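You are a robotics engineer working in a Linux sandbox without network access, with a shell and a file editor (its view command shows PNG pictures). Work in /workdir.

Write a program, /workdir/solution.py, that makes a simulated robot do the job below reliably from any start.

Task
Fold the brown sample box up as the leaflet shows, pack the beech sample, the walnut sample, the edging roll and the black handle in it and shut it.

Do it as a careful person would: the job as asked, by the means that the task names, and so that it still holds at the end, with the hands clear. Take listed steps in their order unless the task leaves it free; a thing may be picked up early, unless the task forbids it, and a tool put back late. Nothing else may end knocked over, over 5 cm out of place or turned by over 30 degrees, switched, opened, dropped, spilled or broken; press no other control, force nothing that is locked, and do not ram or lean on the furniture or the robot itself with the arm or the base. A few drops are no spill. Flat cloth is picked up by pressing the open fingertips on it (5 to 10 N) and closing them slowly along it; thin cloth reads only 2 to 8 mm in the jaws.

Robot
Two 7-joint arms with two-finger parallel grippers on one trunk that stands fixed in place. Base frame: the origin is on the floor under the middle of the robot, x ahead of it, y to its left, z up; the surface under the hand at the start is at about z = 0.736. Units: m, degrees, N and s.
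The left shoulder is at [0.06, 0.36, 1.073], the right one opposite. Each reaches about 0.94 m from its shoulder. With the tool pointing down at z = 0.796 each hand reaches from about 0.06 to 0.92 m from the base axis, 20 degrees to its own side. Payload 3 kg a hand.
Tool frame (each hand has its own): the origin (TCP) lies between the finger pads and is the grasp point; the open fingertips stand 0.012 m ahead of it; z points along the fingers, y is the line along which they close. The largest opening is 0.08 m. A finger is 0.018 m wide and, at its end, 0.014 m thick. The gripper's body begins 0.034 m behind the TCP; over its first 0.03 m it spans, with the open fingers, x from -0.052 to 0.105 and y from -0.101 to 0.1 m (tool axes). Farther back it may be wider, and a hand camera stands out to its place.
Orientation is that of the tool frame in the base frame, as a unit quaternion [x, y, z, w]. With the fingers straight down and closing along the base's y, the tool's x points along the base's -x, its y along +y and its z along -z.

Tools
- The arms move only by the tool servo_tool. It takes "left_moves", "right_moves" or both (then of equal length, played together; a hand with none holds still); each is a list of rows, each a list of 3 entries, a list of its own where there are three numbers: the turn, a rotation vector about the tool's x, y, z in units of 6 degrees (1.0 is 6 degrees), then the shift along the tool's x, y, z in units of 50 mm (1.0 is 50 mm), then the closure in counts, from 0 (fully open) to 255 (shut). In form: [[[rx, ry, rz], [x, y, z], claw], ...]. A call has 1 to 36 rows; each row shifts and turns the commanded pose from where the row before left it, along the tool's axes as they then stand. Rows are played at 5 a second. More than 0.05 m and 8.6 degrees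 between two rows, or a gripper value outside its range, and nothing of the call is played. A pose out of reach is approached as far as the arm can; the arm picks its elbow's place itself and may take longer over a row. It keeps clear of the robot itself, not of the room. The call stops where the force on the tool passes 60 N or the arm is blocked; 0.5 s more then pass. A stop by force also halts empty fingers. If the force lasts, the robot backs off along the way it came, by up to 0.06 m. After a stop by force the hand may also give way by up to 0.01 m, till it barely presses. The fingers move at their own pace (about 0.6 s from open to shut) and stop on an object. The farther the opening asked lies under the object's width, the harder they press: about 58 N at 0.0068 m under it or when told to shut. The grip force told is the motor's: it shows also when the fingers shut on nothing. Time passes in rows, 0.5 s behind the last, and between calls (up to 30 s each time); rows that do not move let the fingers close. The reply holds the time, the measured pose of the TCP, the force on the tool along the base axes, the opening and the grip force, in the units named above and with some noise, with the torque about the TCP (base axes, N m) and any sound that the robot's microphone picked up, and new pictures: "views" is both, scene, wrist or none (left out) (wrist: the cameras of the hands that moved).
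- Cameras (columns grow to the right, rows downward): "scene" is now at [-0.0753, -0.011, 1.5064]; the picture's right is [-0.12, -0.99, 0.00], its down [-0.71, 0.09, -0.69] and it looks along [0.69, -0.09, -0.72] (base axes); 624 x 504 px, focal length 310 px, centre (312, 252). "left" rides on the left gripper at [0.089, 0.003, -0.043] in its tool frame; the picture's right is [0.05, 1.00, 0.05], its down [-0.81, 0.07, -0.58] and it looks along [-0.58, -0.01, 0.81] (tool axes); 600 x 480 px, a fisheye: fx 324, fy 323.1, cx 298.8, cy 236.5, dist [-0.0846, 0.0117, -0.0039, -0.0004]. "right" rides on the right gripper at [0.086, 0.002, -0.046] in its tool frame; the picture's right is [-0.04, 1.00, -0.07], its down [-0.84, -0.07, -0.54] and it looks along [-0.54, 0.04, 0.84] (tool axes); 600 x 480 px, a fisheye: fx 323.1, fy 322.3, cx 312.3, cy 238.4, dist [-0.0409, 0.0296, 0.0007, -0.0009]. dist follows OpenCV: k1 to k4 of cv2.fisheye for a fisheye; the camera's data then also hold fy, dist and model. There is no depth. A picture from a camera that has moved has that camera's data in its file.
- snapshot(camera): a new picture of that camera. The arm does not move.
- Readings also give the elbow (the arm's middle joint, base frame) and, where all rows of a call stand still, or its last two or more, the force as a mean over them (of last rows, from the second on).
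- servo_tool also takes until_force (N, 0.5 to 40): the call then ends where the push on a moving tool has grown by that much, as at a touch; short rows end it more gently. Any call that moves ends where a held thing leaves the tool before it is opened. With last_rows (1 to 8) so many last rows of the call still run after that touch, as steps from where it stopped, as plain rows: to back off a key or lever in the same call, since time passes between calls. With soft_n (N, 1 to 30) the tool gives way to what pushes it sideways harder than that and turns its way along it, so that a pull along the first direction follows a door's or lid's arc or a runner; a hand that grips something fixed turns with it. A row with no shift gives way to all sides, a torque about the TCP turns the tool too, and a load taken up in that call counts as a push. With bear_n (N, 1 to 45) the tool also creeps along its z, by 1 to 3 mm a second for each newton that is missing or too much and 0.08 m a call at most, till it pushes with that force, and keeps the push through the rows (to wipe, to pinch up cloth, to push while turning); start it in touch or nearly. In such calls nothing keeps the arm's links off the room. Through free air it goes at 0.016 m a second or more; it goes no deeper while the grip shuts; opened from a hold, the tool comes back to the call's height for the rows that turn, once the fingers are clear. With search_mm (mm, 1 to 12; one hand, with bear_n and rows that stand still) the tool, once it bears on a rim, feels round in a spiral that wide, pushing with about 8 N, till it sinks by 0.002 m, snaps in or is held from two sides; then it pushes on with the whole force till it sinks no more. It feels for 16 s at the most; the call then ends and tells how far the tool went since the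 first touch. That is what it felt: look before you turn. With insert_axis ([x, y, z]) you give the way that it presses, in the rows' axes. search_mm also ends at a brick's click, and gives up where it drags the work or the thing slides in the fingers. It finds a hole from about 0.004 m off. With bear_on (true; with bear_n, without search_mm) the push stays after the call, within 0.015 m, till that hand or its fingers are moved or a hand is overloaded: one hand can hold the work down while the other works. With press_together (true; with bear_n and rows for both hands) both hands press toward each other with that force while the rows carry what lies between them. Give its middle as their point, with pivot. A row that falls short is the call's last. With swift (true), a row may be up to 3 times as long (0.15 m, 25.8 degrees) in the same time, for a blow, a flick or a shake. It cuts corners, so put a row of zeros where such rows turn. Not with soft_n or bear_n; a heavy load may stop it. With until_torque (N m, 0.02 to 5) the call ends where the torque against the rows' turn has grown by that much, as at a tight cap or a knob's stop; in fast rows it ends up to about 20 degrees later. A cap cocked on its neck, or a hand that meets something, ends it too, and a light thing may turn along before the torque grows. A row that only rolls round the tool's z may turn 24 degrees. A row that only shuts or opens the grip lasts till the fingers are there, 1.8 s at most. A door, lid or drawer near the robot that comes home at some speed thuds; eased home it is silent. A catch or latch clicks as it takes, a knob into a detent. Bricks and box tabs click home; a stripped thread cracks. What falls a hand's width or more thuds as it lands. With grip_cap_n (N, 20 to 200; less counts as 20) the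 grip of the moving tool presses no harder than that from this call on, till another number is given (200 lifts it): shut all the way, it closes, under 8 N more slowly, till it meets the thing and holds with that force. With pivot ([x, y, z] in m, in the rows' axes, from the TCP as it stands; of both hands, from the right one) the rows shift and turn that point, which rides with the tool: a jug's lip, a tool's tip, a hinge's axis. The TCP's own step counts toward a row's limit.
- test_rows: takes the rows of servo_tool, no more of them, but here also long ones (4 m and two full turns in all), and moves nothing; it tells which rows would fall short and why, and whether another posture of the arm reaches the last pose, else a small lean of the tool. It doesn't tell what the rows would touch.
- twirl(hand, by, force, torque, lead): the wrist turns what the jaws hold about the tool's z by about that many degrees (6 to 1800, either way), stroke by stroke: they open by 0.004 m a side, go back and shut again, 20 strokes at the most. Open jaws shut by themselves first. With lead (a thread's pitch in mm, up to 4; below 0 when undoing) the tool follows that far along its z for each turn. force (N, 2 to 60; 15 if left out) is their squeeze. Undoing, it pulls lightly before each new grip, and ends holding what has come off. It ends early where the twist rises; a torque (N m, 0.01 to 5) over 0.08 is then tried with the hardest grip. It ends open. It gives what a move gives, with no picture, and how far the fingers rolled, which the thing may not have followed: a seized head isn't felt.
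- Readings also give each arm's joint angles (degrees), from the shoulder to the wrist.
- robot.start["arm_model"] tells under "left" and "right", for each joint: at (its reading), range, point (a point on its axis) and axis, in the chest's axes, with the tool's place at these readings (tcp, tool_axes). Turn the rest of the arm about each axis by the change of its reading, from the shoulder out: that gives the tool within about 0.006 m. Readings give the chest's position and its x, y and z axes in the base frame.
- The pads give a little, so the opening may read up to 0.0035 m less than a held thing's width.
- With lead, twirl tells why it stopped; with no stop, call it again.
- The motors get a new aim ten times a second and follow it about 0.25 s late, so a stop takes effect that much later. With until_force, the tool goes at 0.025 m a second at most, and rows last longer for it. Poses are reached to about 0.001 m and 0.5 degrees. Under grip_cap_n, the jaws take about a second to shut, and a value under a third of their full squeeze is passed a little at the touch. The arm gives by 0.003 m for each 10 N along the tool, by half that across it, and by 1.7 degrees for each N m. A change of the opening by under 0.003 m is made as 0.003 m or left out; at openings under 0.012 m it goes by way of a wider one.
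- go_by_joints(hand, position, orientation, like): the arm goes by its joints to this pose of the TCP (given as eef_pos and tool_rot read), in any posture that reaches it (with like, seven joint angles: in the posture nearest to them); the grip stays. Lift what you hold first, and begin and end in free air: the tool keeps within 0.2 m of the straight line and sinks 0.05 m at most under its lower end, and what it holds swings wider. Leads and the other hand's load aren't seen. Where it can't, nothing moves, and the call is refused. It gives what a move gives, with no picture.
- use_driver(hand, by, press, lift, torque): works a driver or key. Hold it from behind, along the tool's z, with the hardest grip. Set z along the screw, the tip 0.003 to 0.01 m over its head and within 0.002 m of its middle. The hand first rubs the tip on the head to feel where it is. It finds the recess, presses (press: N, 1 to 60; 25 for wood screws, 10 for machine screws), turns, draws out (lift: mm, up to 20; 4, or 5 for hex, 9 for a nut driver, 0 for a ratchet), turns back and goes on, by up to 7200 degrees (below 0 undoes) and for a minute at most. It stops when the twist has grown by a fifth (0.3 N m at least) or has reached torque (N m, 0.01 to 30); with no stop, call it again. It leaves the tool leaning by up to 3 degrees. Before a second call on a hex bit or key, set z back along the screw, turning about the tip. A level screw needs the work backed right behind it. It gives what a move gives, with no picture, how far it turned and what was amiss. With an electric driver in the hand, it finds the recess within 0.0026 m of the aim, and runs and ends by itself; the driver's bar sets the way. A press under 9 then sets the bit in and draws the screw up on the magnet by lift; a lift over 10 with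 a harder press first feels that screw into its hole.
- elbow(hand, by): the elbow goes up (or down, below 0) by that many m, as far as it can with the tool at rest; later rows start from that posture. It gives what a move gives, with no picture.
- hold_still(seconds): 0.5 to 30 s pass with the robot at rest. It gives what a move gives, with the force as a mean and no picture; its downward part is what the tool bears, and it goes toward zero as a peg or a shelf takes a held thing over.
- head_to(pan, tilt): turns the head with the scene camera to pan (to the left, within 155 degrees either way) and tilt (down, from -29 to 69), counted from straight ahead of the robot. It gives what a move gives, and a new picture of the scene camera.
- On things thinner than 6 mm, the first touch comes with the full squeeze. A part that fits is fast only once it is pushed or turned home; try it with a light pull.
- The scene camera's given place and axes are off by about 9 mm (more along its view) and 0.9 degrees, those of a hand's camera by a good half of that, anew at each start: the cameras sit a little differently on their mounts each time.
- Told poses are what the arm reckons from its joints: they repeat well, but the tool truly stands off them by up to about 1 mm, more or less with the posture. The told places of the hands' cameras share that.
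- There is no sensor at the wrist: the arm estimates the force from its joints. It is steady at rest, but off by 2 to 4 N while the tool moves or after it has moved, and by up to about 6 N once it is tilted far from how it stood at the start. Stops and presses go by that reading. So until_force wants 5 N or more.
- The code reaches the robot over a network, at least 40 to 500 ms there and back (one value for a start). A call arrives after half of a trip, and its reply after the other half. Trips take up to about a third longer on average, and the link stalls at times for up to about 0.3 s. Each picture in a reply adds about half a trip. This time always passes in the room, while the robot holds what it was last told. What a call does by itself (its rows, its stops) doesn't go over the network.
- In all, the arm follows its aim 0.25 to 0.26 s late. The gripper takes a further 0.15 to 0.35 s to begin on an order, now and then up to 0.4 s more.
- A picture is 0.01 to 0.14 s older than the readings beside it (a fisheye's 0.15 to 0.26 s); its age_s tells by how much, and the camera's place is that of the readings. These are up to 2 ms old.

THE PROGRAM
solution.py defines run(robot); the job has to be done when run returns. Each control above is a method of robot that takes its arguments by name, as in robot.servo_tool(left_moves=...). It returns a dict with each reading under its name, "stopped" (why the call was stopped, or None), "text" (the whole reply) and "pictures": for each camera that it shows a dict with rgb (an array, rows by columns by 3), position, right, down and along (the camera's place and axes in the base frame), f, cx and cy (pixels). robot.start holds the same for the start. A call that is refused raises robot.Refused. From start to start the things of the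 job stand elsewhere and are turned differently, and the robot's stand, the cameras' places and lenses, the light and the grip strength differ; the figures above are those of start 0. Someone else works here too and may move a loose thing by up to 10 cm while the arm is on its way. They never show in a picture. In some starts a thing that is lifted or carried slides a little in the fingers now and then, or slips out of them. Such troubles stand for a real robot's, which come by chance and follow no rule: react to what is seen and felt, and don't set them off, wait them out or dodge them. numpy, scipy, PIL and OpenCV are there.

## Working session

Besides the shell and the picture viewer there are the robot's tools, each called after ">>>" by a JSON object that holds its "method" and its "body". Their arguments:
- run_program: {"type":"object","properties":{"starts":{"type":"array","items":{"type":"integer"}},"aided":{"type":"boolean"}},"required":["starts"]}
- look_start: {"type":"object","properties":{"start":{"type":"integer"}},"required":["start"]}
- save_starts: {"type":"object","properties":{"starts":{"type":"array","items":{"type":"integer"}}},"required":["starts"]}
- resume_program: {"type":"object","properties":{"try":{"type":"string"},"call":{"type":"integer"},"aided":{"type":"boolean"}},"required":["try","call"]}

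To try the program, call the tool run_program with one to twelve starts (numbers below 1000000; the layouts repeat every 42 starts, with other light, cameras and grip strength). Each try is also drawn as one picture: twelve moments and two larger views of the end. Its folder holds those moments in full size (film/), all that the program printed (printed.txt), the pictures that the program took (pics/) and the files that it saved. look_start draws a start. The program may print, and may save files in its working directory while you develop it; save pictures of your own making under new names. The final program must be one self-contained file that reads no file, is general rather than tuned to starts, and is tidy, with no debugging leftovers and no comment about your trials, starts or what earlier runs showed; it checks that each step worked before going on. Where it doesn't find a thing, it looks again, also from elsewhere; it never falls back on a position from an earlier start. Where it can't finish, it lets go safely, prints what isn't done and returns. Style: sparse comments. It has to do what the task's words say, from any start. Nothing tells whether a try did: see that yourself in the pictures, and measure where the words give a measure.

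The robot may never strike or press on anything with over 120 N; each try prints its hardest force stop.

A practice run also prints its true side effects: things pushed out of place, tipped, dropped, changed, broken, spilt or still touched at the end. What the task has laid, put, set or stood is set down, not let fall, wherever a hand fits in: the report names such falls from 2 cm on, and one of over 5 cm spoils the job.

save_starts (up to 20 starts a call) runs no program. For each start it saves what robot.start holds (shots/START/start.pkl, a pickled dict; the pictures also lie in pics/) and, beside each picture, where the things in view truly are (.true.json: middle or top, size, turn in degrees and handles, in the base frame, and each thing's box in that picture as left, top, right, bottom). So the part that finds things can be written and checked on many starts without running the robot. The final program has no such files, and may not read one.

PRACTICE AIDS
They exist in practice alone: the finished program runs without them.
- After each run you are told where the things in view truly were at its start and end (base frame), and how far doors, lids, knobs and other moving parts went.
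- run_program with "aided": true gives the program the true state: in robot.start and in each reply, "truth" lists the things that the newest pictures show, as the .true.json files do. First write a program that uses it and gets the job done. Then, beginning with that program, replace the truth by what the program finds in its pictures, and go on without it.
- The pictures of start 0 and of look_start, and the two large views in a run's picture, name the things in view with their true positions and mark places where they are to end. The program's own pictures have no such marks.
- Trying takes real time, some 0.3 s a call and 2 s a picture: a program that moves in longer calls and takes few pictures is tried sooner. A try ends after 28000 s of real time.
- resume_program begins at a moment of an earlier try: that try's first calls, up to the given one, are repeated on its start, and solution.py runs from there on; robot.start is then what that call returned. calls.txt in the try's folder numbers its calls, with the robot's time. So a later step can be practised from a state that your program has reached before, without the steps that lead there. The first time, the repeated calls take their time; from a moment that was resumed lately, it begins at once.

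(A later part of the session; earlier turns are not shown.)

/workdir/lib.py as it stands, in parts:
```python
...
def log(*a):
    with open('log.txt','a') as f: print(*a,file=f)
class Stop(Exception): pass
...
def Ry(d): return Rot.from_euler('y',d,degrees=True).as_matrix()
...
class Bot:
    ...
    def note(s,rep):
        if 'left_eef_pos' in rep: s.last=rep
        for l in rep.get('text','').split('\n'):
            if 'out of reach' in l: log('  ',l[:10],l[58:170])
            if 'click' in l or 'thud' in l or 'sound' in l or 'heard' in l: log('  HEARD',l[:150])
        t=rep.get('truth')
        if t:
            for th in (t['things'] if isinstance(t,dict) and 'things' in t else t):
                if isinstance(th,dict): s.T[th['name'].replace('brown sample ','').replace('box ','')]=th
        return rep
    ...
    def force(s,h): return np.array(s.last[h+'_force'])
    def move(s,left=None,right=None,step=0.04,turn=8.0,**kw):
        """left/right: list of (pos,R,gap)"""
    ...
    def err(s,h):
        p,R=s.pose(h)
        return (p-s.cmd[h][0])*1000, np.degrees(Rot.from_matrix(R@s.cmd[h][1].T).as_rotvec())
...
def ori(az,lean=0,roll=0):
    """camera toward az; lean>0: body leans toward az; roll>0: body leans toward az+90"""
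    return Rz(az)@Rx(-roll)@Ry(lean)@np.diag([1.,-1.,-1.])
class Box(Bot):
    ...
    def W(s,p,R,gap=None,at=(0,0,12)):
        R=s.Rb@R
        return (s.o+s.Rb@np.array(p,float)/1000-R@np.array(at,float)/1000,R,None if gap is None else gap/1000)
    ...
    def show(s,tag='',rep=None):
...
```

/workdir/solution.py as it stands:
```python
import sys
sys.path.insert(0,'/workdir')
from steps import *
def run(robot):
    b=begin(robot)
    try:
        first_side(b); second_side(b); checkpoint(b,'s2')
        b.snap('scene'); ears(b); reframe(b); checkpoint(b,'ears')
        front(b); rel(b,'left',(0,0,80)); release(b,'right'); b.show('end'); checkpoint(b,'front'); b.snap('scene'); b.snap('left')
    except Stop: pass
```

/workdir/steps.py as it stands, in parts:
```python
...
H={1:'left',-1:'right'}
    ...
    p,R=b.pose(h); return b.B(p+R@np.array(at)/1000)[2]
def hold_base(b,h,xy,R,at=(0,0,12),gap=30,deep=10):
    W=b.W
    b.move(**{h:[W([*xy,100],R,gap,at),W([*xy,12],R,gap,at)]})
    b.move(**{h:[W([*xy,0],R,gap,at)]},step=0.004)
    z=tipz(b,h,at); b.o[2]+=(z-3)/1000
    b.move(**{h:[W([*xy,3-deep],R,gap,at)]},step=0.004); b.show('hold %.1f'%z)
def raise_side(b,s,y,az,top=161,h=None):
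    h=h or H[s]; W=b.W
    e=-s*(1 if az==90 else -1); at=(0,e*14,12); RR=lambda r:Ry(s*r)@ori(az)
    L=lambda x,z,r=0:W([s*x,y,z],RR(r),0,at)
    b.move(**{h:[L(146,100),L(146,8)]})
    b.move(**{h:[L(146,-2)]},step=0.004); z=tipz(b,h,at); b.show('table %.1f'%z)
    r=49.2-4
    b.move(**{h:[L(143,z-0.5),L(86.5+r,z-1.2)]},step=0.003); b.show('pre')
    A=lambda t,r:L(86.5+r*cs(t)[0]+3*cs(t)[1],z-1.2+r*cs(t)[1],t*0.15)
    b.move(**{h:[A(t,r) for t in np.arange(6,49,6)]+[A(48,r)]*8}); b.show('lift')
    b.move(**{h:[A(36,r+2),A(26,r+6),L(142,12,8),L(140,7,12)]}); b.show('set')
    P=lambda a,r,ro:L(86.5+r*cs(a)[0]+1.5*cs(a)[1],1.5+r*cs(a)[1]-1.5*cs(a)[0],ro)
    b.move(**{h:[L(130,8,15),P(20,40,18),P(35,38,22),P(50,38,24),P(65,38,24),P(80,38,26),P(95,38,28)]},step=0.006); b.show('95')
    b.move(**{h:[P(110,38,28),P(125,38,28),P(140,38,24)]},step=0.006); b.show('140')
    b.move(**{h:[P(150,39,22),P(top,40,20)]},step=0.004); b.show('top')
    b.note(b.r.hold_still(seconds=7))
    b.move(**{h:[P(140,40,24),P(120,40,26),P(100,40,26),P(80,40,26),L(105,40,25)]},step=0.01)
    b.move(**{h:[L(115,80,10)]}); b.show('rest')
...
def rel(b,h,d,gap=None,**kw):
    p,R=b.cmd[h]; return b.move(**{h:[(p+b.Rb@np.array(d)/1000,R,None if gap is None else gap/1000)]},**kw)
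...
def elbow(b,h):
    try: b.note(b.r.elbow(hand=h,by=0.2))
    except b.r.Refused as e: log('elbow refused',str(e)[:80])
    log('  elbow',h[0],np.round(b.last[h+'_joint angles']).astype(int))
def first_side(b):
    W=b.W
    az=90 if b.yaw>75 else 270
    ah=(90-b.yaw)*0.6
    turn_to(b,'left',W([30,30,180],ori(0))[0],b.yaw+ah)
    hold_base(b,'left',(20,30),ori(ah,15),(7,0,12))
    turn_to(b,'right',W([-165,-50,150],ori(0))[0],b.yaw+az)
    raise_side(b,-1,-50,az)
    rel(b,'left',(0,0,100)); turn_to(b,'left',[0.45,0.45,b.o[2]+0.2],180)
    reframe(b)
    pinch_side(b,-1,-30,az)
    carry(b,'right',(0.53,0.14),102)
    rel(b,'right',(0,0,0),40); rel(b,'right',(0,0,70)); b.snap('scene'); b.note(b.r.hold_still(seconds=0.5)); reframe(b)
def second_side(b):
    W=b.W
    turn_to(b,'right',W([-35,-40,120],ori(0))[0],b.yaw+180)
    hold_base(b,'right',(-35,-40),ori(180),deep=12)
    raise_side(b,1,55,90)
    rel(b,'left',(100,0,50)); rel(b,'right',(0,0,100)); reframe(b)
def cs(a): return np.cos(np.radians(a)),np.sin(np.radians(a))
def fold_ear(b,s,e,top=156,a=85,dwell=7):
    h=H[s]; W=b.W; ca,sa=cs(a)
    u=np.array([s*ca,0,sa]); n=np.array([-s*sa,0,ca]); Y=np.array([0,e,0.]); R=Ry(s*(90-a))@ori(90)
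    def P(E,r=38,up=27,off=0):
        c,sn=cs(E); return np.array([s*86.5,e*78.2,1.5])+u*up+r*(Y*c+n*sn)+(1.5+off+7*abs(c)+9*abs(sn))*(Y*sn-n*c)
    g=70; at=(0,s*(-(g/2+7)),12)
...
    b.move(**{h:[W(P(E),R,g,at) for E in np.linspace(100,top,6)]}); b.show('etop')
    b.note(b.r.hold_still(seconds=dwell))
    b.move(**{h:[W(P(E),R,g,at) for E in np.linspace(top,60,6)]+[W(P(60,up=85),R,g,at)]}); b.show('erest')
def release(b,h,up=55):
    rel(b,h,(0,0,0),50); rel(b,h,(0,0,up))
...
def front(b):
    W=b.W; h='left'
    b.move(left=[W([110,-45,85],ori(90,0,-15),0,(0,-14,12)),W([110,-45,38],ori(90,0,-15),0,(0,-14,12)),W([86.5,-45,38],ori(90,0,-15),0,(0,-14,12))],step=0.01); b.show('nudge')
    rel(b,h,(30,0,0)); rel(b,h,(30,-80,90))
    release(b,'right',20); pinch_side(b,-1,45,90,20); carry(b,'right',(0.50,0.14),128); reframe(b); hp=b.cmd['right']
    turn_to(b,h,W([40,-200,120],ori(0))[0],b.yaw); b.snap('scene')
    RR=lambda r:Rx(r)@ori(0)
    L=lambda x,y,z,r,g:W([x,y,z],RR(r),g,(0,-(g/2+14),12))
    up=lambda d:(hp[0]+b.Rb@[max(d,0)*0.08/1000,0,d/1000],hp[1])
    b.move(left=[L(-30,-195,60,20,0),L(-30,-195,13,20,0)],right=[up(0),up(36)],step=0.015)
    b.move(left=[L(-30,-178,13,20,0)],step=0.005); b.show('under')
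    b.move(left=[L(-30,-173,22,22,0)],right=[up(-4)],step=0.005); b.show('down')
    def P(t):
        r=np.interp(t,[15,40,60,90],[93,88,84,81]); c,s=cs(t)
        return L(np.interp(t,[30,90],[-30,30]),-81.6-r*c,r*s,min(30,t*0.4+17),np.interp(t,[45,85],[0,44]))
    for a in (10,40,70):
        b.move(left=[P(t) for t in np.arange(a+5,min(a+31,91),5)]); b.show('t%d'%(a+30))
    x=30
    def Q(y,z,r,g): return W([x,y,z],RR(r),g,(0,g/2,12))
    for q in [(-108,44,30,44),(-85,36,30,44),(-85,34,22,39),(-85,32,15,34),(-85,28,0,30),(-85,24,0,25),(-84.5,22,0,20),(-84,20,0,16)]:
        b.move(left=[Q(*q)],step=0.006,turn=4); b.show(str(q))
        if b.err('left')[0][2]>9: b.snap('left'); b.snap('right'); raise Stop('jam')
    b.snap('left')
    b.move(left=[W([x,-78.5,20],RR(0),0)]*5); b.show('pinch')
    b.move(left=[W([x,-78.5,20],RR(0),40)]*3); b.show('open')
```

>>> {"method": "run_program", "body": {"starts": [40], "aided": true}}

```text
start 40: the program ran to its end; ended at 273 s after 130 calls; force stops 0; side effects: none; picture: runs/028_start40/film.png
truly, at the start (base frame, m): brown sample box middle [0.54, -0.037, 0.733], turned 81.0 degrees; beech sample middle [0.827, -0.225, 0.74], turned 172.0 degrees; brown sample box inside top [0.538, -0.037, 0.735], turned 81.0 degrees; walnut sample middle [0.571, -0.335, 0.74], turned -32.0 degrees; edging roll middle [0.662, -0.399, 0.741], turned -72.0 degrees; black handle middle [0.83, -0.351, 0.738], turned -22.0 degrees; brown sample box right front ear middle [0.663, 0.057, 0.733], turned to -0.0 degrees (shut 90.0, open 0.0); brown sample box front wall middle [0.645, -0.053, 0.733], turned to -0.0 degrees (shut 90.0, open 0.0); brown sample box wall top middle [0.673, -0.057, 0.733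], turned to -0.0 degrees (shut 90.0, open 0.0); brown sample box inner wall middle [0.7, -0.061, 0.733], turned to -0.0 degrees (shut 90.0, open 0.0); brown sample box right side middle [0.556, 0.073, 0.733], turned to 0.0 degrees (shut 90.0, open 0.0); brown sample box left front ear middle [0.63, -0.163, 0.733], turned to -0.0 degrees (shut 90.0, open 0.0); brown sample box left side middle [0.523, -0.147, 0.733], turned to 0.0 degrees (shut 90.0, open 0.0); aerial coupler middle [0.507, -0.64, 0.751], turned -94.0 degrees; brown sample box right back ear middle [0.452, 0.088, 0.733], turned to 0.0 degrees (shut 90.0, open 0.0); leaflet middle [0.969, 0.043, 0.865], turned -93.0 degrees
truly, at the end (base frame, m): brown sample box middle [0.5, 0.14, 0.734], turned 128.0 degrees; beech sample middle [0.827, -0.225, 0.74], turned 172.0 degrees; brown sample box inside top [0.499, 0.139, 0.735], turned 128.0 degrees; walnut sample middle [0.571, -0.335, 0.74], turned -32.0 degrees; edging roll middle [0.662, -0.399, 0.741], turned -72.0 degrees; black handle middle [0.83, -0.351, 0.738], turned -22.0 degrees; brown sample box inner wall middle [0.571, 0.195, 0.79], turned to 1.5 degrees (shut 90.0, open 0.0); brown sample box left side middle [0.553, 0.072, 0.758], turned to 89.9 degrees (shut 90.0, open 0.0); brown sample box wall top middle [0.588, 0.208, 0.773], turned to 90.7 degrees (shut 90.0, open 0.0); brown sample box left back ear middle [0.477, 0.0, 0.758], turned to -20.5 degrees (shut 90.0, open 0.0); brown sample box front wall middle [0.577, 0.2, 0.752], turned to 49.4 degrees (shut 90.0, open 0.0); brown sample box right front ear middle [0.517, 0.294, 0.738], turned to 0.1 degrees (shut 90.0, open 0.0); brown sample box back wall middle [0.416, 0.075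, 0.734], turned to -0.0 degrees (shut 90.0, open 0.0); brown sample box right side middle [0.432, 0.228, 0.738], turned to 10.1 degrees (shut 90.0, open 0.0); brown sample box left front ear middle [0.644, 0.12, 0.758], turned to -37.9 degrees (shut 90.0, open 0.0); brown sample box left lid wing middle [0.396, -0.069, 0.734], turned to 0.8 degrees (shut 90.0, open 0.0)
truly, parts that move: brown sample box right front ear turns from 90 (shut) to 0 (open) degrees: -0 at the start, -0 to 0.2 on the way, 0.1 at the end; brown sample box front wall turns from 90 (shut) to 0 (open) degrees: -0 at the start, -0 to 91.1 on the way, 49.4 at the end; brown sample box wall top turns from 90 (shut) to 0 (open) degrees: -0 at the start, -0 to 154.8 on the way, 90.7 at the end; brown sample box inner wall turns from 90 (shut) to 0 (open) degrees: -0 at the start, -0 to 12.4 on the way, 1.5 at the end; brown sample box right side turns from 90 (shut) to 0 (open) degrees: 0 at the start, 0 to 10.1 on the way, 10.1 at the end; brown sample box left front ear turns from 90 (shut) to 0 (open) degrees: -0 at the start, -73.1 to -0 on the way, -37.9 at the end; brown sample box left side turns from 90 (shut) to 0 (open) degrees: 0 at the start, 0 to 152.9 on the way, 89.9 at the end; brown sample box right back ear turns from 90 (shut) to 0 (open) degrees: 0 at the start, 0 to 0.1 on the way, 0.1 at the end
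```

```bash
cd /workdir; dev/p 1 | grep -v -E '^(hold|table|pre|lift|set|95|140|e90|etop|pinch t1|frame)'
```

```text
== /workdir/runs/028_start40
box [ 0.54  -0.037 81.528]
   left hand  row 1
  elbow l [ 19  17  20 120  -9  44 -49]
   right hand  row 1
  elbow r [  6  12  10 132  -4  36  28]
top t29 Ls=145 Lfe=-22 Lbe=-22 r:e -4.1 -1.0 6.9 r:F -12 3 15
rest t41 Ls=90 Lfe=-26 Lbe=-27 r:e -0.1 0.5 -0.4 r:F -1 -1 -0
   left hand  row 1
  elbow l [ -8 -12  -6 155  -2  36 -12]
pinch t53 l:e 0.1 0.1 0.3 l:F 1 -2 0 r:e 0.2 -0.5 0.0 r:g2.9
carried t56
   right hand  row 1
  elbow r [ 28  42  18  90 -15  50 -50]
top t88
rest t100 r:F -5 1 18
CHECKPOINT s2 028_start40 call 48
   right hand  row 1
  elbow r [31 42  1 88 -1 50 19]
   left hand  row 1
  elbow l [-44  -8  47 161  36  27 -18]
erest t135
erest t160
   left hand  row 1
  elbow l [-13  16  18 140 -12  25  28]
   right hand  row 1
  elbow r [ 37  19   1 133   0  27  25]
erest t189
erest t214
CHECKPOINT ears 028_start40 call 95
nudge t219 box -0 -0 1 y-0 t0 l:e -0.6 -0.4 0.1
pinch t230 r:g2.9
carried t232
   left hand  row 1
  elbow l [-11  24  18 121 -12  37 -38]
under t241 Ls=80 F=1 box 0 2 21 y0 t10 l:e 0.2 -1.4 0.9 l:F -1 -7 -0 r:e -0.2 0.5 -0.2
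down t244 Ls=90 F=13 T=8 I=7 box 1 1 1 y0 t0 r:e 0.3 -0.9 3.4 r:F -1 3 8
t40 t246 Lfe=-22 F=32 T=10 I=9 box 2 2 1 y1 t0 l:e -0.7 -0.6 0.0
t70 t248 Lfe=-35 F=64 T=7 I=6 box 3 3 1 y2 t0
t100 t250 Lfe=-49 F=81 T=9 I=7 l:e -1.0 -1.9 1.5 l:F -4 -5 2 r:e 1.5 -1.3 3.4
(-108, 44, 30, 44) t251 Ls=89 Lfe=-69 F=90 T=23 I=12 l:e -1.2 -2.5 3.5 l:F -3 -4 6
(-85, 36, 30, 44) t253 Lfe=-73 T=60 I=10 box 5 6 1 y3 t0 l:e 0.1 -4.7 2.1 l:F -1 -10 4 r:e 1.3 -0.4 3.3 r:F 0 7 10
(-85, 34, 22, 39) t254 Lfe=-70 T=82 I=9 l:e -0.5 -1.3 2.7 l:F -1 -4 6
(-85, 32, 15, 34) t256 Lfe=-62 F=87 T=104
(-85, 28, 0, 30) t258 Lfe=-57 F=84 T=131 I=7 r:F 1 3 7
(-85, 24, 0, 25) t259 Lfe=-50 F=79 T=140 box 4 5 0 y3 t0
(-84.5, 22, 0, 20) t260 T=148 l:F -1 -1 7 r:F 0 4 11
(-84, 20, 0, 16) t262 Lfe=-47 F=78 T=153 I=3 l:e -1.2 -0.6 4.3 l:F -1 -1 12 l:g19.7
pinch t264 T=155 I=1 box 4 3 0 y2 t0 l:e -1.6 0.9 4.0 l:F -2 3 10 r:F 0 2 8
open t267 Lfe=-39 F=69 T=139 I=4 box 3 2 0 y1 t0 l:e -2.1 0.3 5.1 l:F -2 -3 2
end t271 Ls=90 F=49 T=91 I=2 box -0 -0 1 y0 t0 l:e -0.7 -0.1 0.4 r:e 0.3 -1.3 0.0 r:F -1 1 -2
CHECKPOINT front 028_start40 call 128
```

```bash
cd /workdir; dev/p 1 | sed -n '17,36p'
```

```text
  elbow l [ -8 -12  -6 155  -2  36 -12]
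frame [ 0.541  -0.0367 81.9237] moved [ 0.6 -0.8] 0.4
pinch t53 l:e 0.1 0.1 0.3 l:F 1 -2 0 r:e 0.2 -0.5 0.0 r:g2.9
carried t56
frame [  0.5302   0.1396 101.7494] moved [-0.4 -0.1] -0.25
   right hand  row 1
  elbow r [ 28  42  18  90 -15  50 -50]
hold 3.2 t70 r:e 0.1 -0.9 11.8 r:F -5 9 21
table -0.6 t74 l:e -0.3 0.3 1.4 l:F 2 1 6
pre t76 l:e 3.0 -0.0 1.3 l:F 9 -2 7
lift t80 Rs=8 l:e 0.4 0.4 -0.1 l:F 2 -2 1
set t81 l:e -0.7 -0.0 0.6
95 t85 Rs=10 box -4 -2 0 y1 t0 l:e 0.4 -0.0 -0.0 r:e -1.4 -2.9 11.8 r:F -8 4 21
140 t87
top t88
rest t100 r:F -5 1 18
frame [  0.5324   0.1363 103.07  ] moved [-3.7 -1.5] 1.32
CHECKPOINT s2 028_start40 call 48
   right hand  row 1
  elbow r [31 42  1 88 -1 50 19]
```

```bash
cd /workdir; python3 - <<'E'
s=open('lib.py').read()
s=s.replace("if 'out of reach' in l: log","if 'out of reach' in l and 'short by' in l: log")
open('lib.py','w').write(s)
s=open('steps.py').read()
s=s.replace("def hold_base(b,h,xy,R,at=(0,0,12),gap=30,deep=10):","def hold_base(b,h,xy,R,at=(0,0,12),gap=30,deep=15,s=-1):")
s=s.replace("""step=0.004); b.show('hold %.1f'%z)
""","""step=0.004); b.show('hold %.1f'%z)
    F=b.Rb.T@b.force(h); rel(b,h,((F[0]+s*3)/3.5,F[1]/3.5,(F[2]-35)/3),step=0.003); b.show('relief')
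""")
s=s.replace("ori(180),deep=12)","ori(180),s=1)").replace("    log('  elbow',h[0],np.round(b.last[h+'_joint angles']).astype(int))\n","")
s=s.replace("b.show('lift')\n    b.move(**{h:[A(36","b.show('lift')\n    if s*(b.Rb.T@b.err(h)[0])[0]<1: raise Stop('slip')\n    b.move(**{h:[A(36")
s=s.replace("(0.53,0.14),102","(0.54,0.11),100")
open('steps.py','w').write(s)
E
sed -i "s/first_side(b); second/first_side(b); checkpoint(b,'s1'); second/" solution.py
```

```text
(no output)
```

>>> {"method": "run_program", "body": {"starts": [40], "aided": true}}

```text
start 40: the program ran to its end; ended at 79 s after 40 calls; force stops 1, the hardest at 60 N; side effects: sb box is still touched; picture: runs/029_start40/film.png
truly, at the start (base frame, m): brown sample box middle [0.54, -0.037, 0.733], turned 81.0 degrees; beech sample middle [0.827, -0.225, 0.74], turned 172.0 degrees; brown sample box inside top [0.538, -0.037, 0.735], turned 81.0 degrees; walnut sample middle [0.571, -0.335, 0.74], turned -32.0 degrees; edging roll middle [0.662, -0.399, 0.741], turned -72.0 degrees; black handle middle [0.83, -0.351, 0.738], turned -22.0 degrees; brown sample box right front ear middle [0.663, 0.057, 0.733], turned to -0.0 degrees (shut 90.0, open 0.0); brown sample box front wall middle [0.645, -0.053, 0.733], turned to -0.0 degrees (shut 90.0, open 0.0); brown sample box wall top middle [0.673, -0.057, 0.733], turned to -0.0 degrees (shut 90.0, open 0.0); brown sample box inner wall middle [0.7, -0.061, 0.733], turned to -0.0 degrees (shut 90.0, open 0.0); brown sample box right side middle [0.556, 0.073, 0.733], turned to 0.0 degrees (shut 90.0, open 0.0); brown sample box left front ear middle [0.63, -0.163, 0.733], turned to -0.0 degrees (shut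 90.0, open 0.0); brown sample box left side middle [0.523, -0.147, 0.733], turned to 0.0 degrees (shut 90.0, open 0.0); aerial coupler middle [0.507, -0.64, 0.751], turned -94.0 degrees; brown sample box right back ear middle [0.452, 0.088, 0.733], turned to 0.0 degrees (shut 90.0, open 0.0); leaflet middle [0.969, 0.043, 0.865], turned -93.0 degrees
truly, at the end (base frame, m): brown sample box middle [0.54, 0.11, 0.733], turned 100.0 degrees; beech sample middle [0.827, -0.225, 0.74], turned 172.0 degrees; brown sample box inside top [0.538, 0.109, 0.735], turned 100.0 degrees; walnut sample middle [0.571, -0.335, 0.74], turned -32.0 degrees; edging roll middle [0.662, -0.399, 0.741], turned -72.0 degrees; black handle middle [0.83, -0.351, 0.738], turned -22.0 degrees; brown sample box left side middle [0.555, 0.024, 0.758], turned to 89.5 degrees (shut 90.0, open 0.0); brown sample box right back ear middle [0.416, 0.2, 0.734], turned to 0.2 degrees (shut 90.0, open 0.0); brown sample box right side middle [0.52, 0.219, 0.734], turned to 0.1 degrees (shut 90.0, open 0.0); brown sample box front wall middle [0.644, 0.129, 0.734], turned to 0.1 degrees (shut 90.0, open 0.0); brown sample box left front ear middle [0.66, 0.03, 0.758], turned to -25.6 degrees (shut 90.0, open 0.0); brown sample box wall top middle [0.672, 0.133, 0.734], turned to 0.0 degrees (shut 90.0, open 0.0); brown sample box inner wall middle [0.699, 0.138, 0.734], turned to 0.0 degrees (shut 90.0, open 0.0); brown sample box back wall middle [0.435, 0.091, 0.734], turned to 0.0 degrees (shut 90.0, open 0.0); brown sample box left back ear middle [0.456, -0.006, 0.758], turned to -25.6 degrees (shut 90.0, open 0.0); brown sample box right front ear middle [0.626, 0.238, 0.734], turned to 0.2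 degrees (shut 90.0, open 0.0)
truly, parts that move: brown sample box right front ear turns from 90 (shut) to 0 (open) degrees: -0 at the start, -0 to 0.2 on the way, 0.2 at the end; brown sample box front wall turns from 90 (shut) to 0 (open) degrees: -0 at the start, -0 to 0.1 on the way, 0.1 at the end; brown sample box wall top turns from 90 (shut) to 0 (open) degrees: -0 at the start, -0 to -0 on the way, 0 at the end; brown sample box inner wall turns from 90 (shut) to 0 (open) degrees: -0 at the start, -0 to -0 on the way, 0 at the end; brown sample box right side turns from 90 (shut) to 0 (open) degrees: 0 at the start, 0 to 0.1 on the way, 0.1 at the end; brown sample box left front ear turns from 90 (shut) to 0 (open) degrees: -0 at the start, -50.9 to -0 on the way, -25.6 at the end; brown sample box left side turns from 90 (shut) to 0 (open) degrees: 0 at the start, 0 to 152.4 on the way, 89.5 at the end; brown sample box right back ear turns from 90 (shut) to 0 (open) degrees: 0 at the start, 0 to 0.2 on the way, 0.2 at the end
```

```bash
cd /workdir; dev/p 1 | grep -v -E '^(table|set|95|140|e90|etop|pinch t1|frame)'
```

```text
== /workdir/runs/029_start40
box [ 0.54  -0.037 81.528]
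hold 2.6 t9 Rs=0 Ls=0 Rfe=-0 Lfe=-0 Rbe=0 Lbe=0 F=-0 T=-0 B=0 L=-0 box 0 0 0 y0 t0 l:e -0.1 -0.3 14.6 l:F 7 9 35 r:e 0.1 0.9 0.5 r:F 0 1 1
relief t10 l:e -1.3 -3.0 14.8 l:F 4 2 32
pre t20 r:e -2.5 0.0 1.5 r:F -8 4 6
lift t24 Ls=41 r:e -3.0 -0.3 0.5 r:F -10 1 1
top t32 Ls=145 Lfe=-22 Lbe=-22 r:e -4.4 -1.2 7.1 r:F -16 4 15
rest t44 Ls=90 Lfe=-26 Lbe=-26 r:e -0.6 0.2 0.2 r:F -1 -0 1
pinch t56 l:e 0.3 0.3 -0.1 l:F 0 -2 3 r:e 0.5 -1.0 0.3 r:g2.9
carried t59
CHECKPOINT s1 029_start40 call 31
hold 3.2 t73 r:e 0.6 -1.0 14.7 r:F -8 15 29
relief t74 r:e 2.1 -5.1 16.7 r:F -3 4 29
STOP stopped in row 3 (left hand): the force on the tool passed its limit at 60 N (the readings are from after the 
stop t79 l:g3.8 r:F -1 3 5
```

```bash
cd /workdir; python3 - <<'E'
s=open('steps.py').read()
s=s.replace("b.move(**{h:[L(146,-2)]},step=0.004)","b.move(**{h:[L(146,-2)]},step=0.0012)")
s=s.replace("b.move(**{h:[W([*xy,0],R,gap,at)]},step=0.004)","b.move(**{h:[W([*xy,0],R,gap,at)]},step=0.0015)")
open('steps.py','w').write(s)
E
sed -i "s/first_side(b); checkpoint(b,'s1'); second/second/" solution.py
```

```text
(no output)
```

>>> {"method": "resume_program", "body": {"try": "029_start40", "call": 31, "aided": true}}

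```text
start 40: the program ran to its end; ended at 287 s after 102 calls; force stops 0; side effects: none; picture: runs/030_start40/film.png
truly, at the start (base frame, m): brown sample box middle [0.54, -0.037, 0.733], turned 81.0 degrees; beech sample middle [0.827, -0.225, 0.74], turned 172.0 degrees; brown sample box inside top [0.538, -0.037, 0.735], turned 81.0 degrees; walnut sample middle [0.571, -0.335, 0.74], turned -32.0 degrees; edging roll middle [0.662, -0.399, 0.741], turned -72.0 degrees; black handle middle [0.83, -0.351, 0.738], turned -22.0 degrees; brown sample box right front ear middle [0.663, 0.057, 0.733], turned to -0.0 degrees (shut 90.0, open 0.0); brown sample box front wall middle [0.645, -0.053, 0.733], turned to -0.0 degrees (shut 90.0, open 0.0); brown sample box wall top middle [0.673, -0.057, 0.733], turned to -0.0 degrees (shut 90.0, open 0.0); brown sample box inner wall middle [0.7, -0.061, 0.733], turned to -0.0 degrees (shut 90.0, open 0.0); brown sample box right side middle [0.556, 0.073, 0.733], turned to 0.0 degrees (shut 90.0, open 0.0); brown sample box left front ear middle [0.63, -0.163, 0.733], turned to -0.0 degrees (shut 90.0, open 0.0); brown sample box left side middle [0.523, -0.147, 0.733], turned to 0.0 degrees (shut 90.0, open 0.0); aerial coupler middle [0.507, -0.64, 0.751], turned -94.0 degrees; brown sample box right back ear middle [0.452, 0.088, 0.733], turned to 0.0 degrees (shut 90.0, open 0.0); leaflet middle [0.969, 0.043, 0.865], turned -93.0 degrees
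truly, at the end (base frame, m): brown sample box middle [0.5, 0.141, 0.734], turned 128.0 degrees; beech sample middle [0.827, -0.225, 0.74], turned 172.0 degrees; brown sample box inside top [0.499, 0.139, 0.735], turned 128.0 degrees; walnut sample middle [0.571, -0.335, 0.74], turned -32.0 degrees; edging roll middle [0.662, -0.399, 0.741], turned -72.0 degrees; black handle middle [0.83, -0.351, 0.738], turned -22.0 degrees; brown sample box left back ear middle [0.475, 0.046, 0.758], turned to 91.5 degrees (shut 90.0, open 0.0); brown sample box left side middle [0.553, 0.072, 0.758], turned to 89.7 degrees (shut 90.0, open 0.0); brown sample box right front ear middle [0.533, 0.251, 0.762], turned to 57.0 degrees (shut 90.0, open 0.0); brown sample box front wall middle [0.584, 0.206, 0.736], turned to 4.9 degrees (shut 90.0, open 0.0); brown sample box wall top middle [0.605, 0.223, 0.74], turned to 27.6 degrees (shut 90.0, open 0.0); brown sample box inner wall middle [0.624, 0.237, 0.755], turned to 0.3 degrees (shut 90.0, open 0.0); brown sample box left front ear middle [0.607, 0.148, 0.758], turned to 67.6 degrees (shut 90.0, open 0.0); brown sample box right side middle [0.444, 0.212, 0.758], turned to 79.4 degrees (shut 90.0, open 0.0); brown sample box back wall middle [0.416, 0.075, 0.734], turned to -0.0 degrees (shut 90.0, open 0.0); brown sample box right back ear middle [0.386, 0.137, 0.762], turned to 59.1 degrees (shut 90.0, open 0.0)
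truly, parts that move: brown sample box right front ear turns from 90 (shut) to 0 (open) degrees: -0 at the start, -53.5 to 101.8 on the way, 57 at the end; brown sample box front wall turns from 90 (shut) to 0 (open) degrees: -0 at the start, -1.5 to 16.4 on the way, 4.9 at the end; brown sample box wall top turns from 90 (shut) to 0 (open) degrees: -0 at the start, -0 to 51.3 on the way, 27.6 at the end; brown sample box inner wall turns from 90 (shut) to 0 (open) degrees: -0 at the start, -0 to 12.8 on the way, 0.3 at the end; brown sample box right side turns from 90 (shut) to 0 (open) degrees: 0 at the start, 0 to 153.2 on the way, 79.4 at the end; brown sample box left front ear turns from 90 (shut) to 0 (open) degrees: -0 at the start, -50.9 to 113.1 on the way, 67.6 at the end; brown sample box left side turns from 90 (shut) to 0 (open) degrees: 0 at the start, 0 to 152.4 on the way, 89.7 at the end; brown sample box right back ear turns from 90 (shut) to 0 (open) degrees: 0 at the start, -53.5 to 101.5 on the way, 59.1 at the end
```

```bash
cd /workdir; dev/p 1 | grep -v -E '^(table|set|95|140|e90|etop|pinch t1|frame)'
```

```text
== /workdir/runs/030_start40
resumed 029_start40_s1.pkl
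hold 3.1 t74 r:e 0.4 -1.3 14.8 r:F -6 11 28
relief t75 r:e 1.3 -4.5 17.0 r:F -5 5 31
pre t83 l:e 2.8 0.2 1.3 l:F 11 -1 5
lift t87 Rs=41 l:F 9 -1 2
top t95 Rs=146 Rfe=-23 Rbe=-22 l:e 4.5 -0.4 6.0 l:F 16 2 16
rest t107 Rs=90 Rfe=-27 Rbe=-27 l:e 1.2 -0.1 -0.6 l:F 0 -1 -0 r:F -2 -1 29
CHECKPOINT s2 030_start40 call 51
erest t143 Rs=90 Ls=86 Lfe=68 box -0 1 1 y0 t0 l:e 0.3 0.2 -0.2 l:F 1 -0 2 l:g2.9 r:e -0.1 -0.6 0.4 r:F 0 -0 0
erest t170 Rs=88 Ls=90 Rbe=60 F=0 box -0 1 1 y0 t0 l:e 0.1 0.0 0.2 l:F 1 -3 -0 r:e 0.4 -0.9 1.2 r:F -1 0 2 r:g2.9
erest t200 Ls=83 Lbe=92
pinch t206 Ls=90 r:g2.9
erest t227 Rs=86 Ls=90 Rfe=62 box -0 0 1 y0 t0 l:e -0.1 0.8 0.2 l:F 1 -3 0 r:e 0.4 -1.3 0.9 r:F -0 1 1 r:g2.9
CHECKPOINT ears 030_start40 call 98
nudge t232 Rs=91
pinch t243
carried t246
under t255 Ls=80 F=2 box 1 1 21 y0 t10 l:e 0.4 -2.1 1.4 l:F 0 -7 1 r:e -0.9 0.1 0.2
down t257 Ls=89 F=9 T=12 I=10 box 2 -1 1 y0 t0 l:e 0.3 0.0 0.1 r:e 0.0 -1.7 4.1 r:F -1 3 9
t40 t259 Ls=86 F=16 T=33 I=13 B=2 box 7 1 3 y2 t2 l:F -3 -4 -2 r:e 1.6 -3.0 4.7 r:g3.4
t70 t262 Ls=89 F=9 T=51 I=7 B=0 box 6 3 0 y2 t0 l:e -0.4 -0.2 2.5 l:F -3 -7 3 r:F 1 1 6
t100 t264 Rs=79 Ls=90 F=5 T=28 I=0 box 0 -1 0 y0 t0 l:e -0.1 0.2 0.9 l:F -1 -3 0 r:e 0.0 -2.2 3.8 r:g2.9
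(-108, 44, 30, 44) t266
(-85, 36, 30, 44) t268
(-85, 34, 22, 39) t269
(-85, 32, 15, 34) t270
(-85, 28, 0, 30) t272
(-85, 24, 0, 25) t273
(-84.5, 22, 0, 20) t275
(-84, 20, 0, 16) t276
pinch t278
open t280 Rfe=57
end t285 r:e -0.1 -1.7 0.6 r:F -0 -0 0
CHECKPOINT front 030_start40 call 131
```

```bash
cd /workdir; dev/p 1 | sed -n '12,32p'; grep -n "def fold_ear" -A12 steps.py | tail -7
```

```text
rest t107 Rs=90 Rfe=-27 Rbe=-27 l:e 1.2 -0.1 -0.6 l:F 0 -1 -0 r:F -2 -1 29
frame [  0.5396   0.1091 100.5181] moved [-0.6  0.1] 0.34
CHECKPOINT s2 030_start40 call 51
pinch t126 Rw=0 l:g2.9 r:e 0.4 -0.8 0.6 r:F 0 1 1
e90 t130 Ls=92 Lfe=89 T=1
etop t133 Rs=92 Lfe=112 box -3 14 2 y-8 t1 l:e 1.7 2.5 -0.3 l:F 4 4 1 l:g4.3 r:e -2.5 -3.9 2.2 r:F -4 -6 1
erest t143 Rs=90 Ls=86 Lfe=68 box -0 1 1 y0 t0 l:e 0.3 0.2 -0.2 l:F 1 -0 2 l:g2.9 r:e -0.1 -0.6 0.4 r:F 0 -0 0
pinch t149 Ls=90 r:e 0.5 -1.6 1.2 r:g2.9
e90 t157 Rs=92 Ls=92 Rbe=72 F=-1 B=-1 box -7 -4 2 y-1 t0 l:e 2.8 3.7 -1.0 l:F 12 10 5 r:e -5.5 -5.9 1.9 r:F -9 -7 1
etop t160 Rbe=100 B=0 box -4 -20 1 y-10 t0 r:e -8.1 -7.1 2.2 r:F -12 -11 1 r:g4.8
erest t170 Rs=88 Ls=90 Rbe=60 F=0 box -0 1 1 y0 t0 l:e 0.1 0.0 0.2 l:F 1 -3 -0 r:e 0.4 -0.9 1.2 r:F -1 0 2 r:g2.9
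frame [  0.539    0.1091 100.6129] moved [0.1 0.6] 0.09
pinch t184 Rs=90 Lw=0 l:g2.9
e90 t188 Ls=92 Lbe=90
etop t190 Ls=86 Lbe=155 box -0 -1 1 y0 t0
erest t200 Ls=83 Lbe=92
pinch t206 Ls=90 r:g2.9
e90 t214 Rs=92 Rfe=89
etop t217 Ls=92 Rfe=101 box 1 17 1 y9 t1 l:e 3.4 -3.9 1.8 l:F 9 -13 2 r:e -3.2 1.5 1.0 r:F -10 12 5 r:g4.6
erest t227 Rs=86 Ls=90 Rfe=62 box -0 0 1 y0 t0 l:e -0.1 0.8 0.2 l:F 1 -3 0 r:e 0.4 -1.3 0.9 r:F -0 1 1 r:g2.9
frame [  0.539    0.1092 100.6997] moved [0. 0.] 0.09
77-    b.move(**{h:[W(P(-30,up=85,off=8),R,g,at),W(P(-30,off=8),R,g,at)]},step=0.02)
78-    b.move(**{h:[W(P(E),R,g,at) for E in np.arange(-30,91,15)]}); b.show('e90')
79-    b.move(**{h:[W(P(E),R,g,at) for E in np.linspace(100,top,6)]}); b.show('etop')
80-    b.note(b.r.hold_still(seconds=dwell))
81-    b.move(**{h:[W(P(E),R,g,at) for E in np.linspace(top,60,6)]+[W(P(60,up=85),R,g,at)]}); b.show('erest')
82-def release(b,h,up=55):
83-    rel(b,h,(0,0,0),50); rel(b,h,(0,0,up))
```

```bash
cd /workdir; python3 - <<'E'
s=open('steps.py').read()
a=s.index("def fold_ear("); e=s.index("def release(")
s=s[:a]+"""def fold_ear(b,s,e,top=156,dwell=7):
    h=H[s]; g=70; at=(0,s*(-(g/2+7)),12); Y=np.array([0,e,0.])
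    def P(E,up=0,off=0,r=40):
        a=np.interp(E,[0,60,110,150],[84,78,78,85]); ca,sa=cs(a); c,sn=cs(E)
        u=np.array([s*ca,0,sa]); n=np.array([-s*sa,0,ca]); up+=np.interp(E,[0,110,150],[20,29,28])
        return b.W(np.array([s*86.5,e*78.2,1.5])+u*up+r*(Y*c+n*sn)+(1.5+off+7*abs(c)+9*abs(sn))*(Y*sn-n*c),Ry(s*np.interp(E,[90,150],[14,5]))@ori(90),g,at)
    b.move(**{h:[P(-30,65,10),P(-30,0,10)]},step=0.02)
    b.move(**{h:[P(E) for E in np.arange(-30,91,12)]}); b.show('e90')
    b.move(**{h:[P(E) for E in np.linspace(100,top,6)]}); b.show('etop')
    b.note(b.r.hold_still(seconds=dwell))
    b.move(**{h:[P(E) for E in np.linspace(top,60,6)]+[P(60,60)]}); b.show('erest')
"""+s[e:]
open('steps.py','w').write(s)
E
sed -i "s/second_side(b); checkpoint(b,'s2')/pass/" solution.py
```

```text
(no output)
```

>>> {"method": "resume_program", "body": {"try": "030_start40", "call": 51, "aided": true}}

```text
start 40: the program ran to its end; ended at 156 s after 20 calls; force stops 1, the hardest at 60 N; side effects: sb box left side is still touched; picture: runs/031_start40/film.png
truly, at the start (base frame, m): brown sample box middle [0.54, -0.037, 0.733], turned 81.0 degrees; beech sample middle [0.827, -0.225, 0.74], turned 172.0 degrees; brown sample box inside top [0.538, -0.037, 0.735], turned 81.0 degrees; walnut sample middle [0.571, -0.335, 0.74], turned -32.0 degrees; edging roll middle [0.662, -0.399, 0.741], turned -72.0 degrees; black handle middle [0.83, -0.351, 0.738], turned -22.0 degrees; brown sample box right front ear middle [0.663, 0.057, 0.733], turned to -0.0 degrees (shut 90.0, open 0.0); brown sample box front wall middle [0.645, -0.053, 0.733], turned to -0.0 degrees (shut 90.0, open 0.0); brown sample box wall top middle [0.673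, -0.057, 0.733], turned to -0.0 degrees (shut 90.0, open 0.0); brown sample box inner wall middle [0.7, -0.061, 0.733], turned to -0.0 degrees (shut 90.0, open 0.0); brown sample box right side middle [0.556, 0.073, 0.733], turned to 0.0 degrees (shut 90.0, open 0.0); brown sample box left front ear middle [0.63, -0.163, 0.733], turned to -0.0 degrees (shut 90.0, open 0.0); brown sample box left side middle [0.523, -0.147, 0.733], turned to 0.0 degrees (shut 90.0, open 0.0); aerial coupler middle [0.507, -0.64, 0.751], turned -94.0 degrees; brown sample box right back ear middle [0.452, 0.088, 0.733], turned to 0.0 degrees (shut 90.0, open 0.0); leaflet middle [0.969, 0.043, 0.865], turned -93.0 degrees
truly, at the end (base frame, m): brown sample box middle [0.539, 0.109, 0.734], turned 101.0 degrees; beech sample middle [0.827, -0.225, 0.74], turned 172.0 degrees; brown sample box inside top [0.538, 0.108, 0.735], turned 101.0 degrees; walnut sample middle [0.571, -0.335, 0.74], turned -32.0 degrees; edging roll middle [0.662, -0.399, 0.741], turned -72.0 degrees; black handle middle [0.83, -0.351, 0.738], turned -22.0 degrees; brown sample box left front ear middle [0.627, 0.067, 0.758], turned to 88.6 degrees (shut 90.0, open 0.0); brown sample box left side middle [0.555, 0.024, 0.758], turned to 90.0 degrees (shut 90.0, open 0.0); brown sample box right back ear middle [0.42, 0.187, 0.758], turned to -27.4 degrees (shut 90.0, open 0.0); brown sample box front wall middle [0.644, 0.128, 0.734], turned to 0.1 degrees (shut 90.0, open 0.0); brown sample box wall top middle [0.671, 0.133, 0.734], turned to 0.0 degrees (shut 90.0, open 0.0); brown sample box right lid wing middle [0.314, 0.169, 0.734], turned to 0.6 degrees (shut 90.0, open 0.0); brown sample box right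 side middle [0.523, 0.194, 0.758], turned to 90.0 degrees (shut 90.0, open 0.0); brown sample box inner wall middle [0.698, 0.138, 0.734], turned to 0.0 degrees (shut 90.0, open 0.0); brown sample box left back ear middle [0.456, -0.007, 0.758], turned to -25.6 degrees (shut 90.0, open 0.0); brown sample box back wall middle [0.435, 0.089, 0.734], turned to -0.0 degrees (shut 90.0, open 0.0)
truly, parts that move: brown sample box right front ear turns from 90 (shut) to 0 (open) degrees: -0 at the start, -53.5 to 0.2 on the way, -27.4 at the end; brown sample box front wall turns from 90 (shut) to 0 (open) degrees: -0 at the start, -0 to 0.1 on the way, 0.1 at the end; brown sample box wall top turns from 90 (shut) to 0 (open) degrees: -0 at the start, -0 to -0 on the way, 0 at the end; brown sample box inner wall turns from 90 (shut) to 0 (open) degrees: -0 at the start, -0 to -0 on the way, 0 at the end; brown sample box right side turns from 90 (shut) to 0 (open) degrees: 0 at the start, 0 to 153.2 on the way, 90 at the end; brown sample box left front ear turns from 90 (shut) to 0 (open) degrees: -0 at the start, -25.6 to 151.5 on the way, 88.6 at the end; brown sample box left side turns from 90 (shut) to 0 (open) degrees: 0 at the start, 0 to 90 on the way, 90 at the end; brown sample box right back ear turns from 90 (shut) to 0 (open) degrees: 0 at the start, -53.5 to 0.2 on the way, -27.4 at the end
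```

```bash
cd /workdir; dev/p 1 | grep -v -E '^(pinch t1|frame)'
```

```text
== /workdir/runs/031_start40
resumed 030_start40_s2.pkl
e90 t131 Rs=93 Lfe=88 box -0 1 5 y-1 t3
etop t133 Rs=90 Ls=88 Lfe=152 box -0 1 1 y-1 t0
erest t143 Ls=81 Lfe=89 r:e 0.5 -1.1 -0.2
STOP stopped in row 10 (left hand): the force on the tool passed its limit at 60 N (the readings are from after the
stop t155 l:e 0.0 0.0 0.0 r:F 1 3 5
```

```bash
cd /workdir; python3 - <<'E'
s=open('steps.py').read()
a=s.index("def fold_ear("); e=s.index("def release(")
s=s[:a]+"""def fold_ear(b,s,e,top=156,dwell=7):
    h=H[s]; Y=np.array([0,e,0.]); ca,sa=cs(86); u=np.array([s*ca,0,sa]); n=np.array([-s*sa,0,ca])
    def P(E,up,roll,g,off=0,r=43):
        c,sn=cs(E)
        return b.W(np.array([s*86.5,e*78.2,1.5])+u*up+r*(Y*c+n*sn)+(1.5+off+7*abs(c)+9*abs(sn))*(Y*sn-n*c),Ry(s*roll)@ori(90),g,(0,-s*(g/2+7),12))
    b.move(**{h:[P(-30,85,22,0,10),P(-30,14,22,0,10)]},step=0.02)
    b.move(**{h:[P(E,np.interp(E,[45,80],[14,21]),22,0) for E in np.arange(-30,61,10)]}); b.show('e60')
    b.move(**{h:[P(70,19,22,0),P(80,21,20,0),P(88,24,8,0),P(88,24,6,26),P(88,24,5,52),P(88,24,5,52)]}); b.show('e90')
    b.move(**{h:[P(E,25,5,52,r=40) for E in np.linspace(100,top,6)]}); b.show('etop')
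    b.note(b.r.hold_still(seconds=dwell))
    b.move(**{h:[P(E,25,5,52,r=40) for E in np.linspace(top,60,6)]+[P(60,85,5,52)]}); b.show('erest')
"""+s[e:]
s=s.replace("L(-30,-195,60,20,0),L(-30,-195,13,20,0)","L(-18,-195,60,20,0),L(-18,-195,13,20,0)").replace("L(-30,-178","L(-18,-178").replace("L(-30,-173","L(-18,-173").replace("[-30,30])","[-18,30])").replace("up(36)","up(40)")
open('steps.py','w').write(s)
E
```

```text
(no output)
```

>>> {"method": "resume_program", "body": {"try": "030_start40", "call": 51, "aided": true}}

```text
start 40: the program ran to its end; ended at 296 s after 86 calls; force stops 0; side effects: none; picture: runs/032_start40/film.png
truly, at the start (base frame, m): brown sample box middle [0.54, -0.037, 0.733], turned 81.0 degrees; beech sample middle [0.827, -0.225, 0.74], turned 172.0 degrees; brown sample box inside top [0.538, -0.037, 0.735], turned 81.0 degrees; walnut sample middle [0.571, -0.335, 0.74], turned -32.0 degrees; edging roll middle [0.662, -0.399, 0.741], turned -72.0 degrees; black handle middle [0.83, -0.351, 0.738], turned -22.0 degrees; brown sample box right front ear middle [0.663, 0.057, 0.733], turned to -0.0 degrees (shut 90.0, open 0.0); brown sample box front wall middle [0.645, -0.053, 0.733], turned to -0.0 degrees (shut 90.0, open 0.0); brown sample box wall top middle [0.673, -0.057, 0.733], turned to -0.0 degrees (shut 90.0, open 0.0); brown sample box inner wall middle [0.7, -0.061, 0.733], turned to -0.0 degrees (shut 90.0, open 0.0); brown sample box right side middle [0.556, 0.073, 0.733], turned to 0.0 degrees (shut 90.0, open 0.0); brown sample box left front ear middle [0.63, -0.163, 0.733], turned to -0.0 degrees (shut 90.0, open 0.0); brown sample box left side middle [0.523, -0.147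, 0.733], turned to 0.0 degrees (shut 90.0, open 0.0); aerial coupler middle [0.507, -0.64, 0.751], turned -94.0 degrees; brown sample box right back ear middle [0.452, 0.088, 0.733], turned to 0.0 degrees (shut 90.0, open 0.0); leaflet middle [0.969, 0.043, 0.865], turned -93.0 degrees
truly, at the end (base frame, m): brown sample box middle [0.501, 0.139, 0.734], turned 128.0 degrees; beech sample middle [0.827, -0.225, 0.74], turned 172.0 degrees; brown sample box inside top [0.5, 0.138, 0.735], turned 128.0 degrees; walnut sample middle [0.571, -0.335, 0.74], turned -32.0 degrees; edging roll middle [0.662, -0.399, 0.741], turned -72.0 degrees; black handle middle [0.83, -0.351, 0.738], turned -22.0 degrees; brown sample box inner wall middle [0.572, 0.195, 0.793], turned to 36.1 degrees (shut 90.0, open 0.0); brown sample box left back ear middle [0.476, 0.045, 0.758], turned to 91.7 degrees (shut 90.0, open 0.0); brown sample box wall top middle [0.589, 0.207, 0.775], turned to 55.7 degrees (shut 90.0, open 0.0); brown sample box left side middle [0.554, 0.071, 0.758], turned to 90.0 degrees (shut 90.0, open 0.0); brown sample box right front ear middle [0.528, 0.233, 0.758], turned to 88.0 degrees (shut 90.0, open 0.0); brown sample box front wall middle [0.577, 0.199, 0.753], turned to 51.6 degrees (shut 90.0, open 0.0); brown sample box left front ear middle [0.599, 0.143, 0.758], turned to 87.8 degrees (shut 90.0, open 0.0); brown sample box right side middle [0.448, 0.207, 0.758], turned to 90.6 degrees (shut 90.0, open 0.0); brown sample box back wall middle [0.417, 0.074, 0.734], turned to -0.0 degrees (shut 90.0, open 0.0); brown sample box right back ear middle [0.404, 0.138, 0.758], turned to 91.6 degrees (shut 90.0, open 0.0)
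truly, parts that move: brown sample box right front ear turns from 90 (shut) to 0 (open) degrees: -0 at the start, -27.4 to 149.5 on the way, 88 at the end; brown sample box front wall turns from 90 (shut) to 0 (open) degrees: -0 at the start, -0 to 91.2 on the way, 51.6 at the end; brown sample box wall top turns from 90 (shut) to 0 (open) degrees: -0 at the start, -0 to 98.3 on the way, 55.7 at the end; brown sample box inner wall turns from 90 (shut) to 0 (open) degrees: -0 at the start, -0 to 63.1 on the way, 36.1 at the end; brown sample box right side turns from 90 (shut) to 0 (open) degrees: 0 at the start, 0 to 90.9 on the way, 90.6 at the end; brown sample box left front ear turns from 90 (shut) to 0 (open) degrees: -0 at the start, -25.6 to 148.7 on the way, 87.8 at the end; brown sample box left side turns from 90 (shut) to 0 (open) degrees: 0 at the start, 0 to 91.6 on the way, 90 at the end; brown sample box right back ear turns from 90 (shut) to 0 (open) degrees: 0 at the start, -27.4 to 155.1 on the way, 91.6 at the end
```

```bash
cd /workdir; dev/p 1 | grep -v -E '^(pinch t1|frame)'
```

```text
== /workdir/runs/032_start40
resumed 030_start40_s2.pkl
e60 t131 Lfe=58 box 1 -1 2 y0 t1
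e90 t133 Ls=86 Lfe=87
etop t135 Lfe=148
erest t145 Ls=84 Lfe=88
   left hand  row 2 (row 2: the arm would meet the other arm; short by 0.005 m and 0.0 degrees)
e60 t159 Ls=91 Rbe=57 box -1 1 2 y0 t1 l:e 0.9 0.2 -4.9 l:F 4 -2 0
e90 t162 Rs=87 Ls=90 Rbe=87 l:F -0 -1 0
etop t164 Rs=85 Rbe=155
erest t174 Rbe=92
e60 t193 Lbe=58
e90 t195 Ls=87 Lbe=88
etop t197 Lbe=156
erest t208 Ls=84 Lbe=92
pinch t214 Ls=90 r:g2.9
e60 t222 Ls=91 Rfe=59 box -1 -1 2 y-1 t1 l:F 3 -3 2
e90 t224 Rs=87 Rfe=88
etop t226 Rs=85 Rfe=150 l:F -1 -4 2
erest t236 Rfe=88 l:e 1.6 0.8 -5.0
CHECKPOINT ears 032_start40 call 102
nudge t241 Rs=90 l:e 0.4 0.7 -5.1 l:F 2 -3 -0
pinch t253
carried t255 box -1 1 1 y0 t0 l:F -1 -3 1
under t264 Ls=79 F=1 box 1 2 24 y-0 t11 l:e 0.4 -0.8 -4.4 l:F -1 -7 2 r:e -0.9 -0.2 -0.2
down t266 Ls=90 F=12 T=7 I=6 box 0 1 1 y-0 t0 l:e -0.2 0.4 -4.0 r:e -0.4 -1.1 4.0 r:F -0 1 7
t40 t268 F=31 T=10 I=9 box 3 3 1 y2 t0
t70 t270 F=63 T=6 I=5 box 3 4 1 y2 t0 l:F -3 -3 0
t100 t272 Rfe=89 Lfe=89 F=86 T=5 I=4 box 1 2 1 y2 t0
(-108, 44, 30, 44) t274 Rfe=93 Lfe=93 F=91 T=32 I=11 l:e 0.6 -3.0 -2.8 l:F 1 -10 4
(-85, 36, 30, 44) t275 Rfe=108 Lfe=108 T=72 I=9 box 2 7 0 y3 t0 r:e -0.9 0.4 3.4 r:F -1 5 7 r:g3.4
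(-85, 34, 22, 39) t277 Rfe=101 Lfe=100 T=87 I=11 l:e 0.1 -1.5 -0.1 l:F -0 -6 11
(-85, 32, 15, 34) t278 Ls=92 Rfe=90 Lfe=97 T=91 I=27 l:e 0.3 -0.2 1.9 l:F 4 -1 17 r:e 0.3 0.4 3.7 r:F 2 4 7
(-85, 28, 0, 30) t280 Ls=90 Lfe=90 T=98 I=52 box 2 5 0 y3 t0 l:e -0.5 1.0 -1.8 l:F -3 0 8
(-85, 24, 0, 25) t281 I=57 box 2 1 0 y1 t0 l:e -1.1 1.0 -0.9 r:e 0.2 -1.2 3.6 r:F 1 1 6 r:g2.9
(-84.5, 22, 0, 20) t283 I=59 l:e -1.8 2.9 -0.0 l:F -2 6 14
(-84, 20, 0, 16) t284 F=90 T=96 I=62 l:e -1.6 3.5 1.8 l:g19.9
pinch t286 I=63 l:e -1.7 4.8 1.9 l:F -0 9 19
open t289 F=88 T=89 I=55 l:e -2.0 5.4 2.9 l:F -0 1 2
end t294 Rfe=88 Lfe=88 F=52 T=56 I=36 box -1 -1 1 y-0 t0 l:e -0.3 -0.1 -4.5 r:e -1.1 -0.6 0.0 r:F -0 0 1
CHECKPOINT front 032_start40 call 135
```

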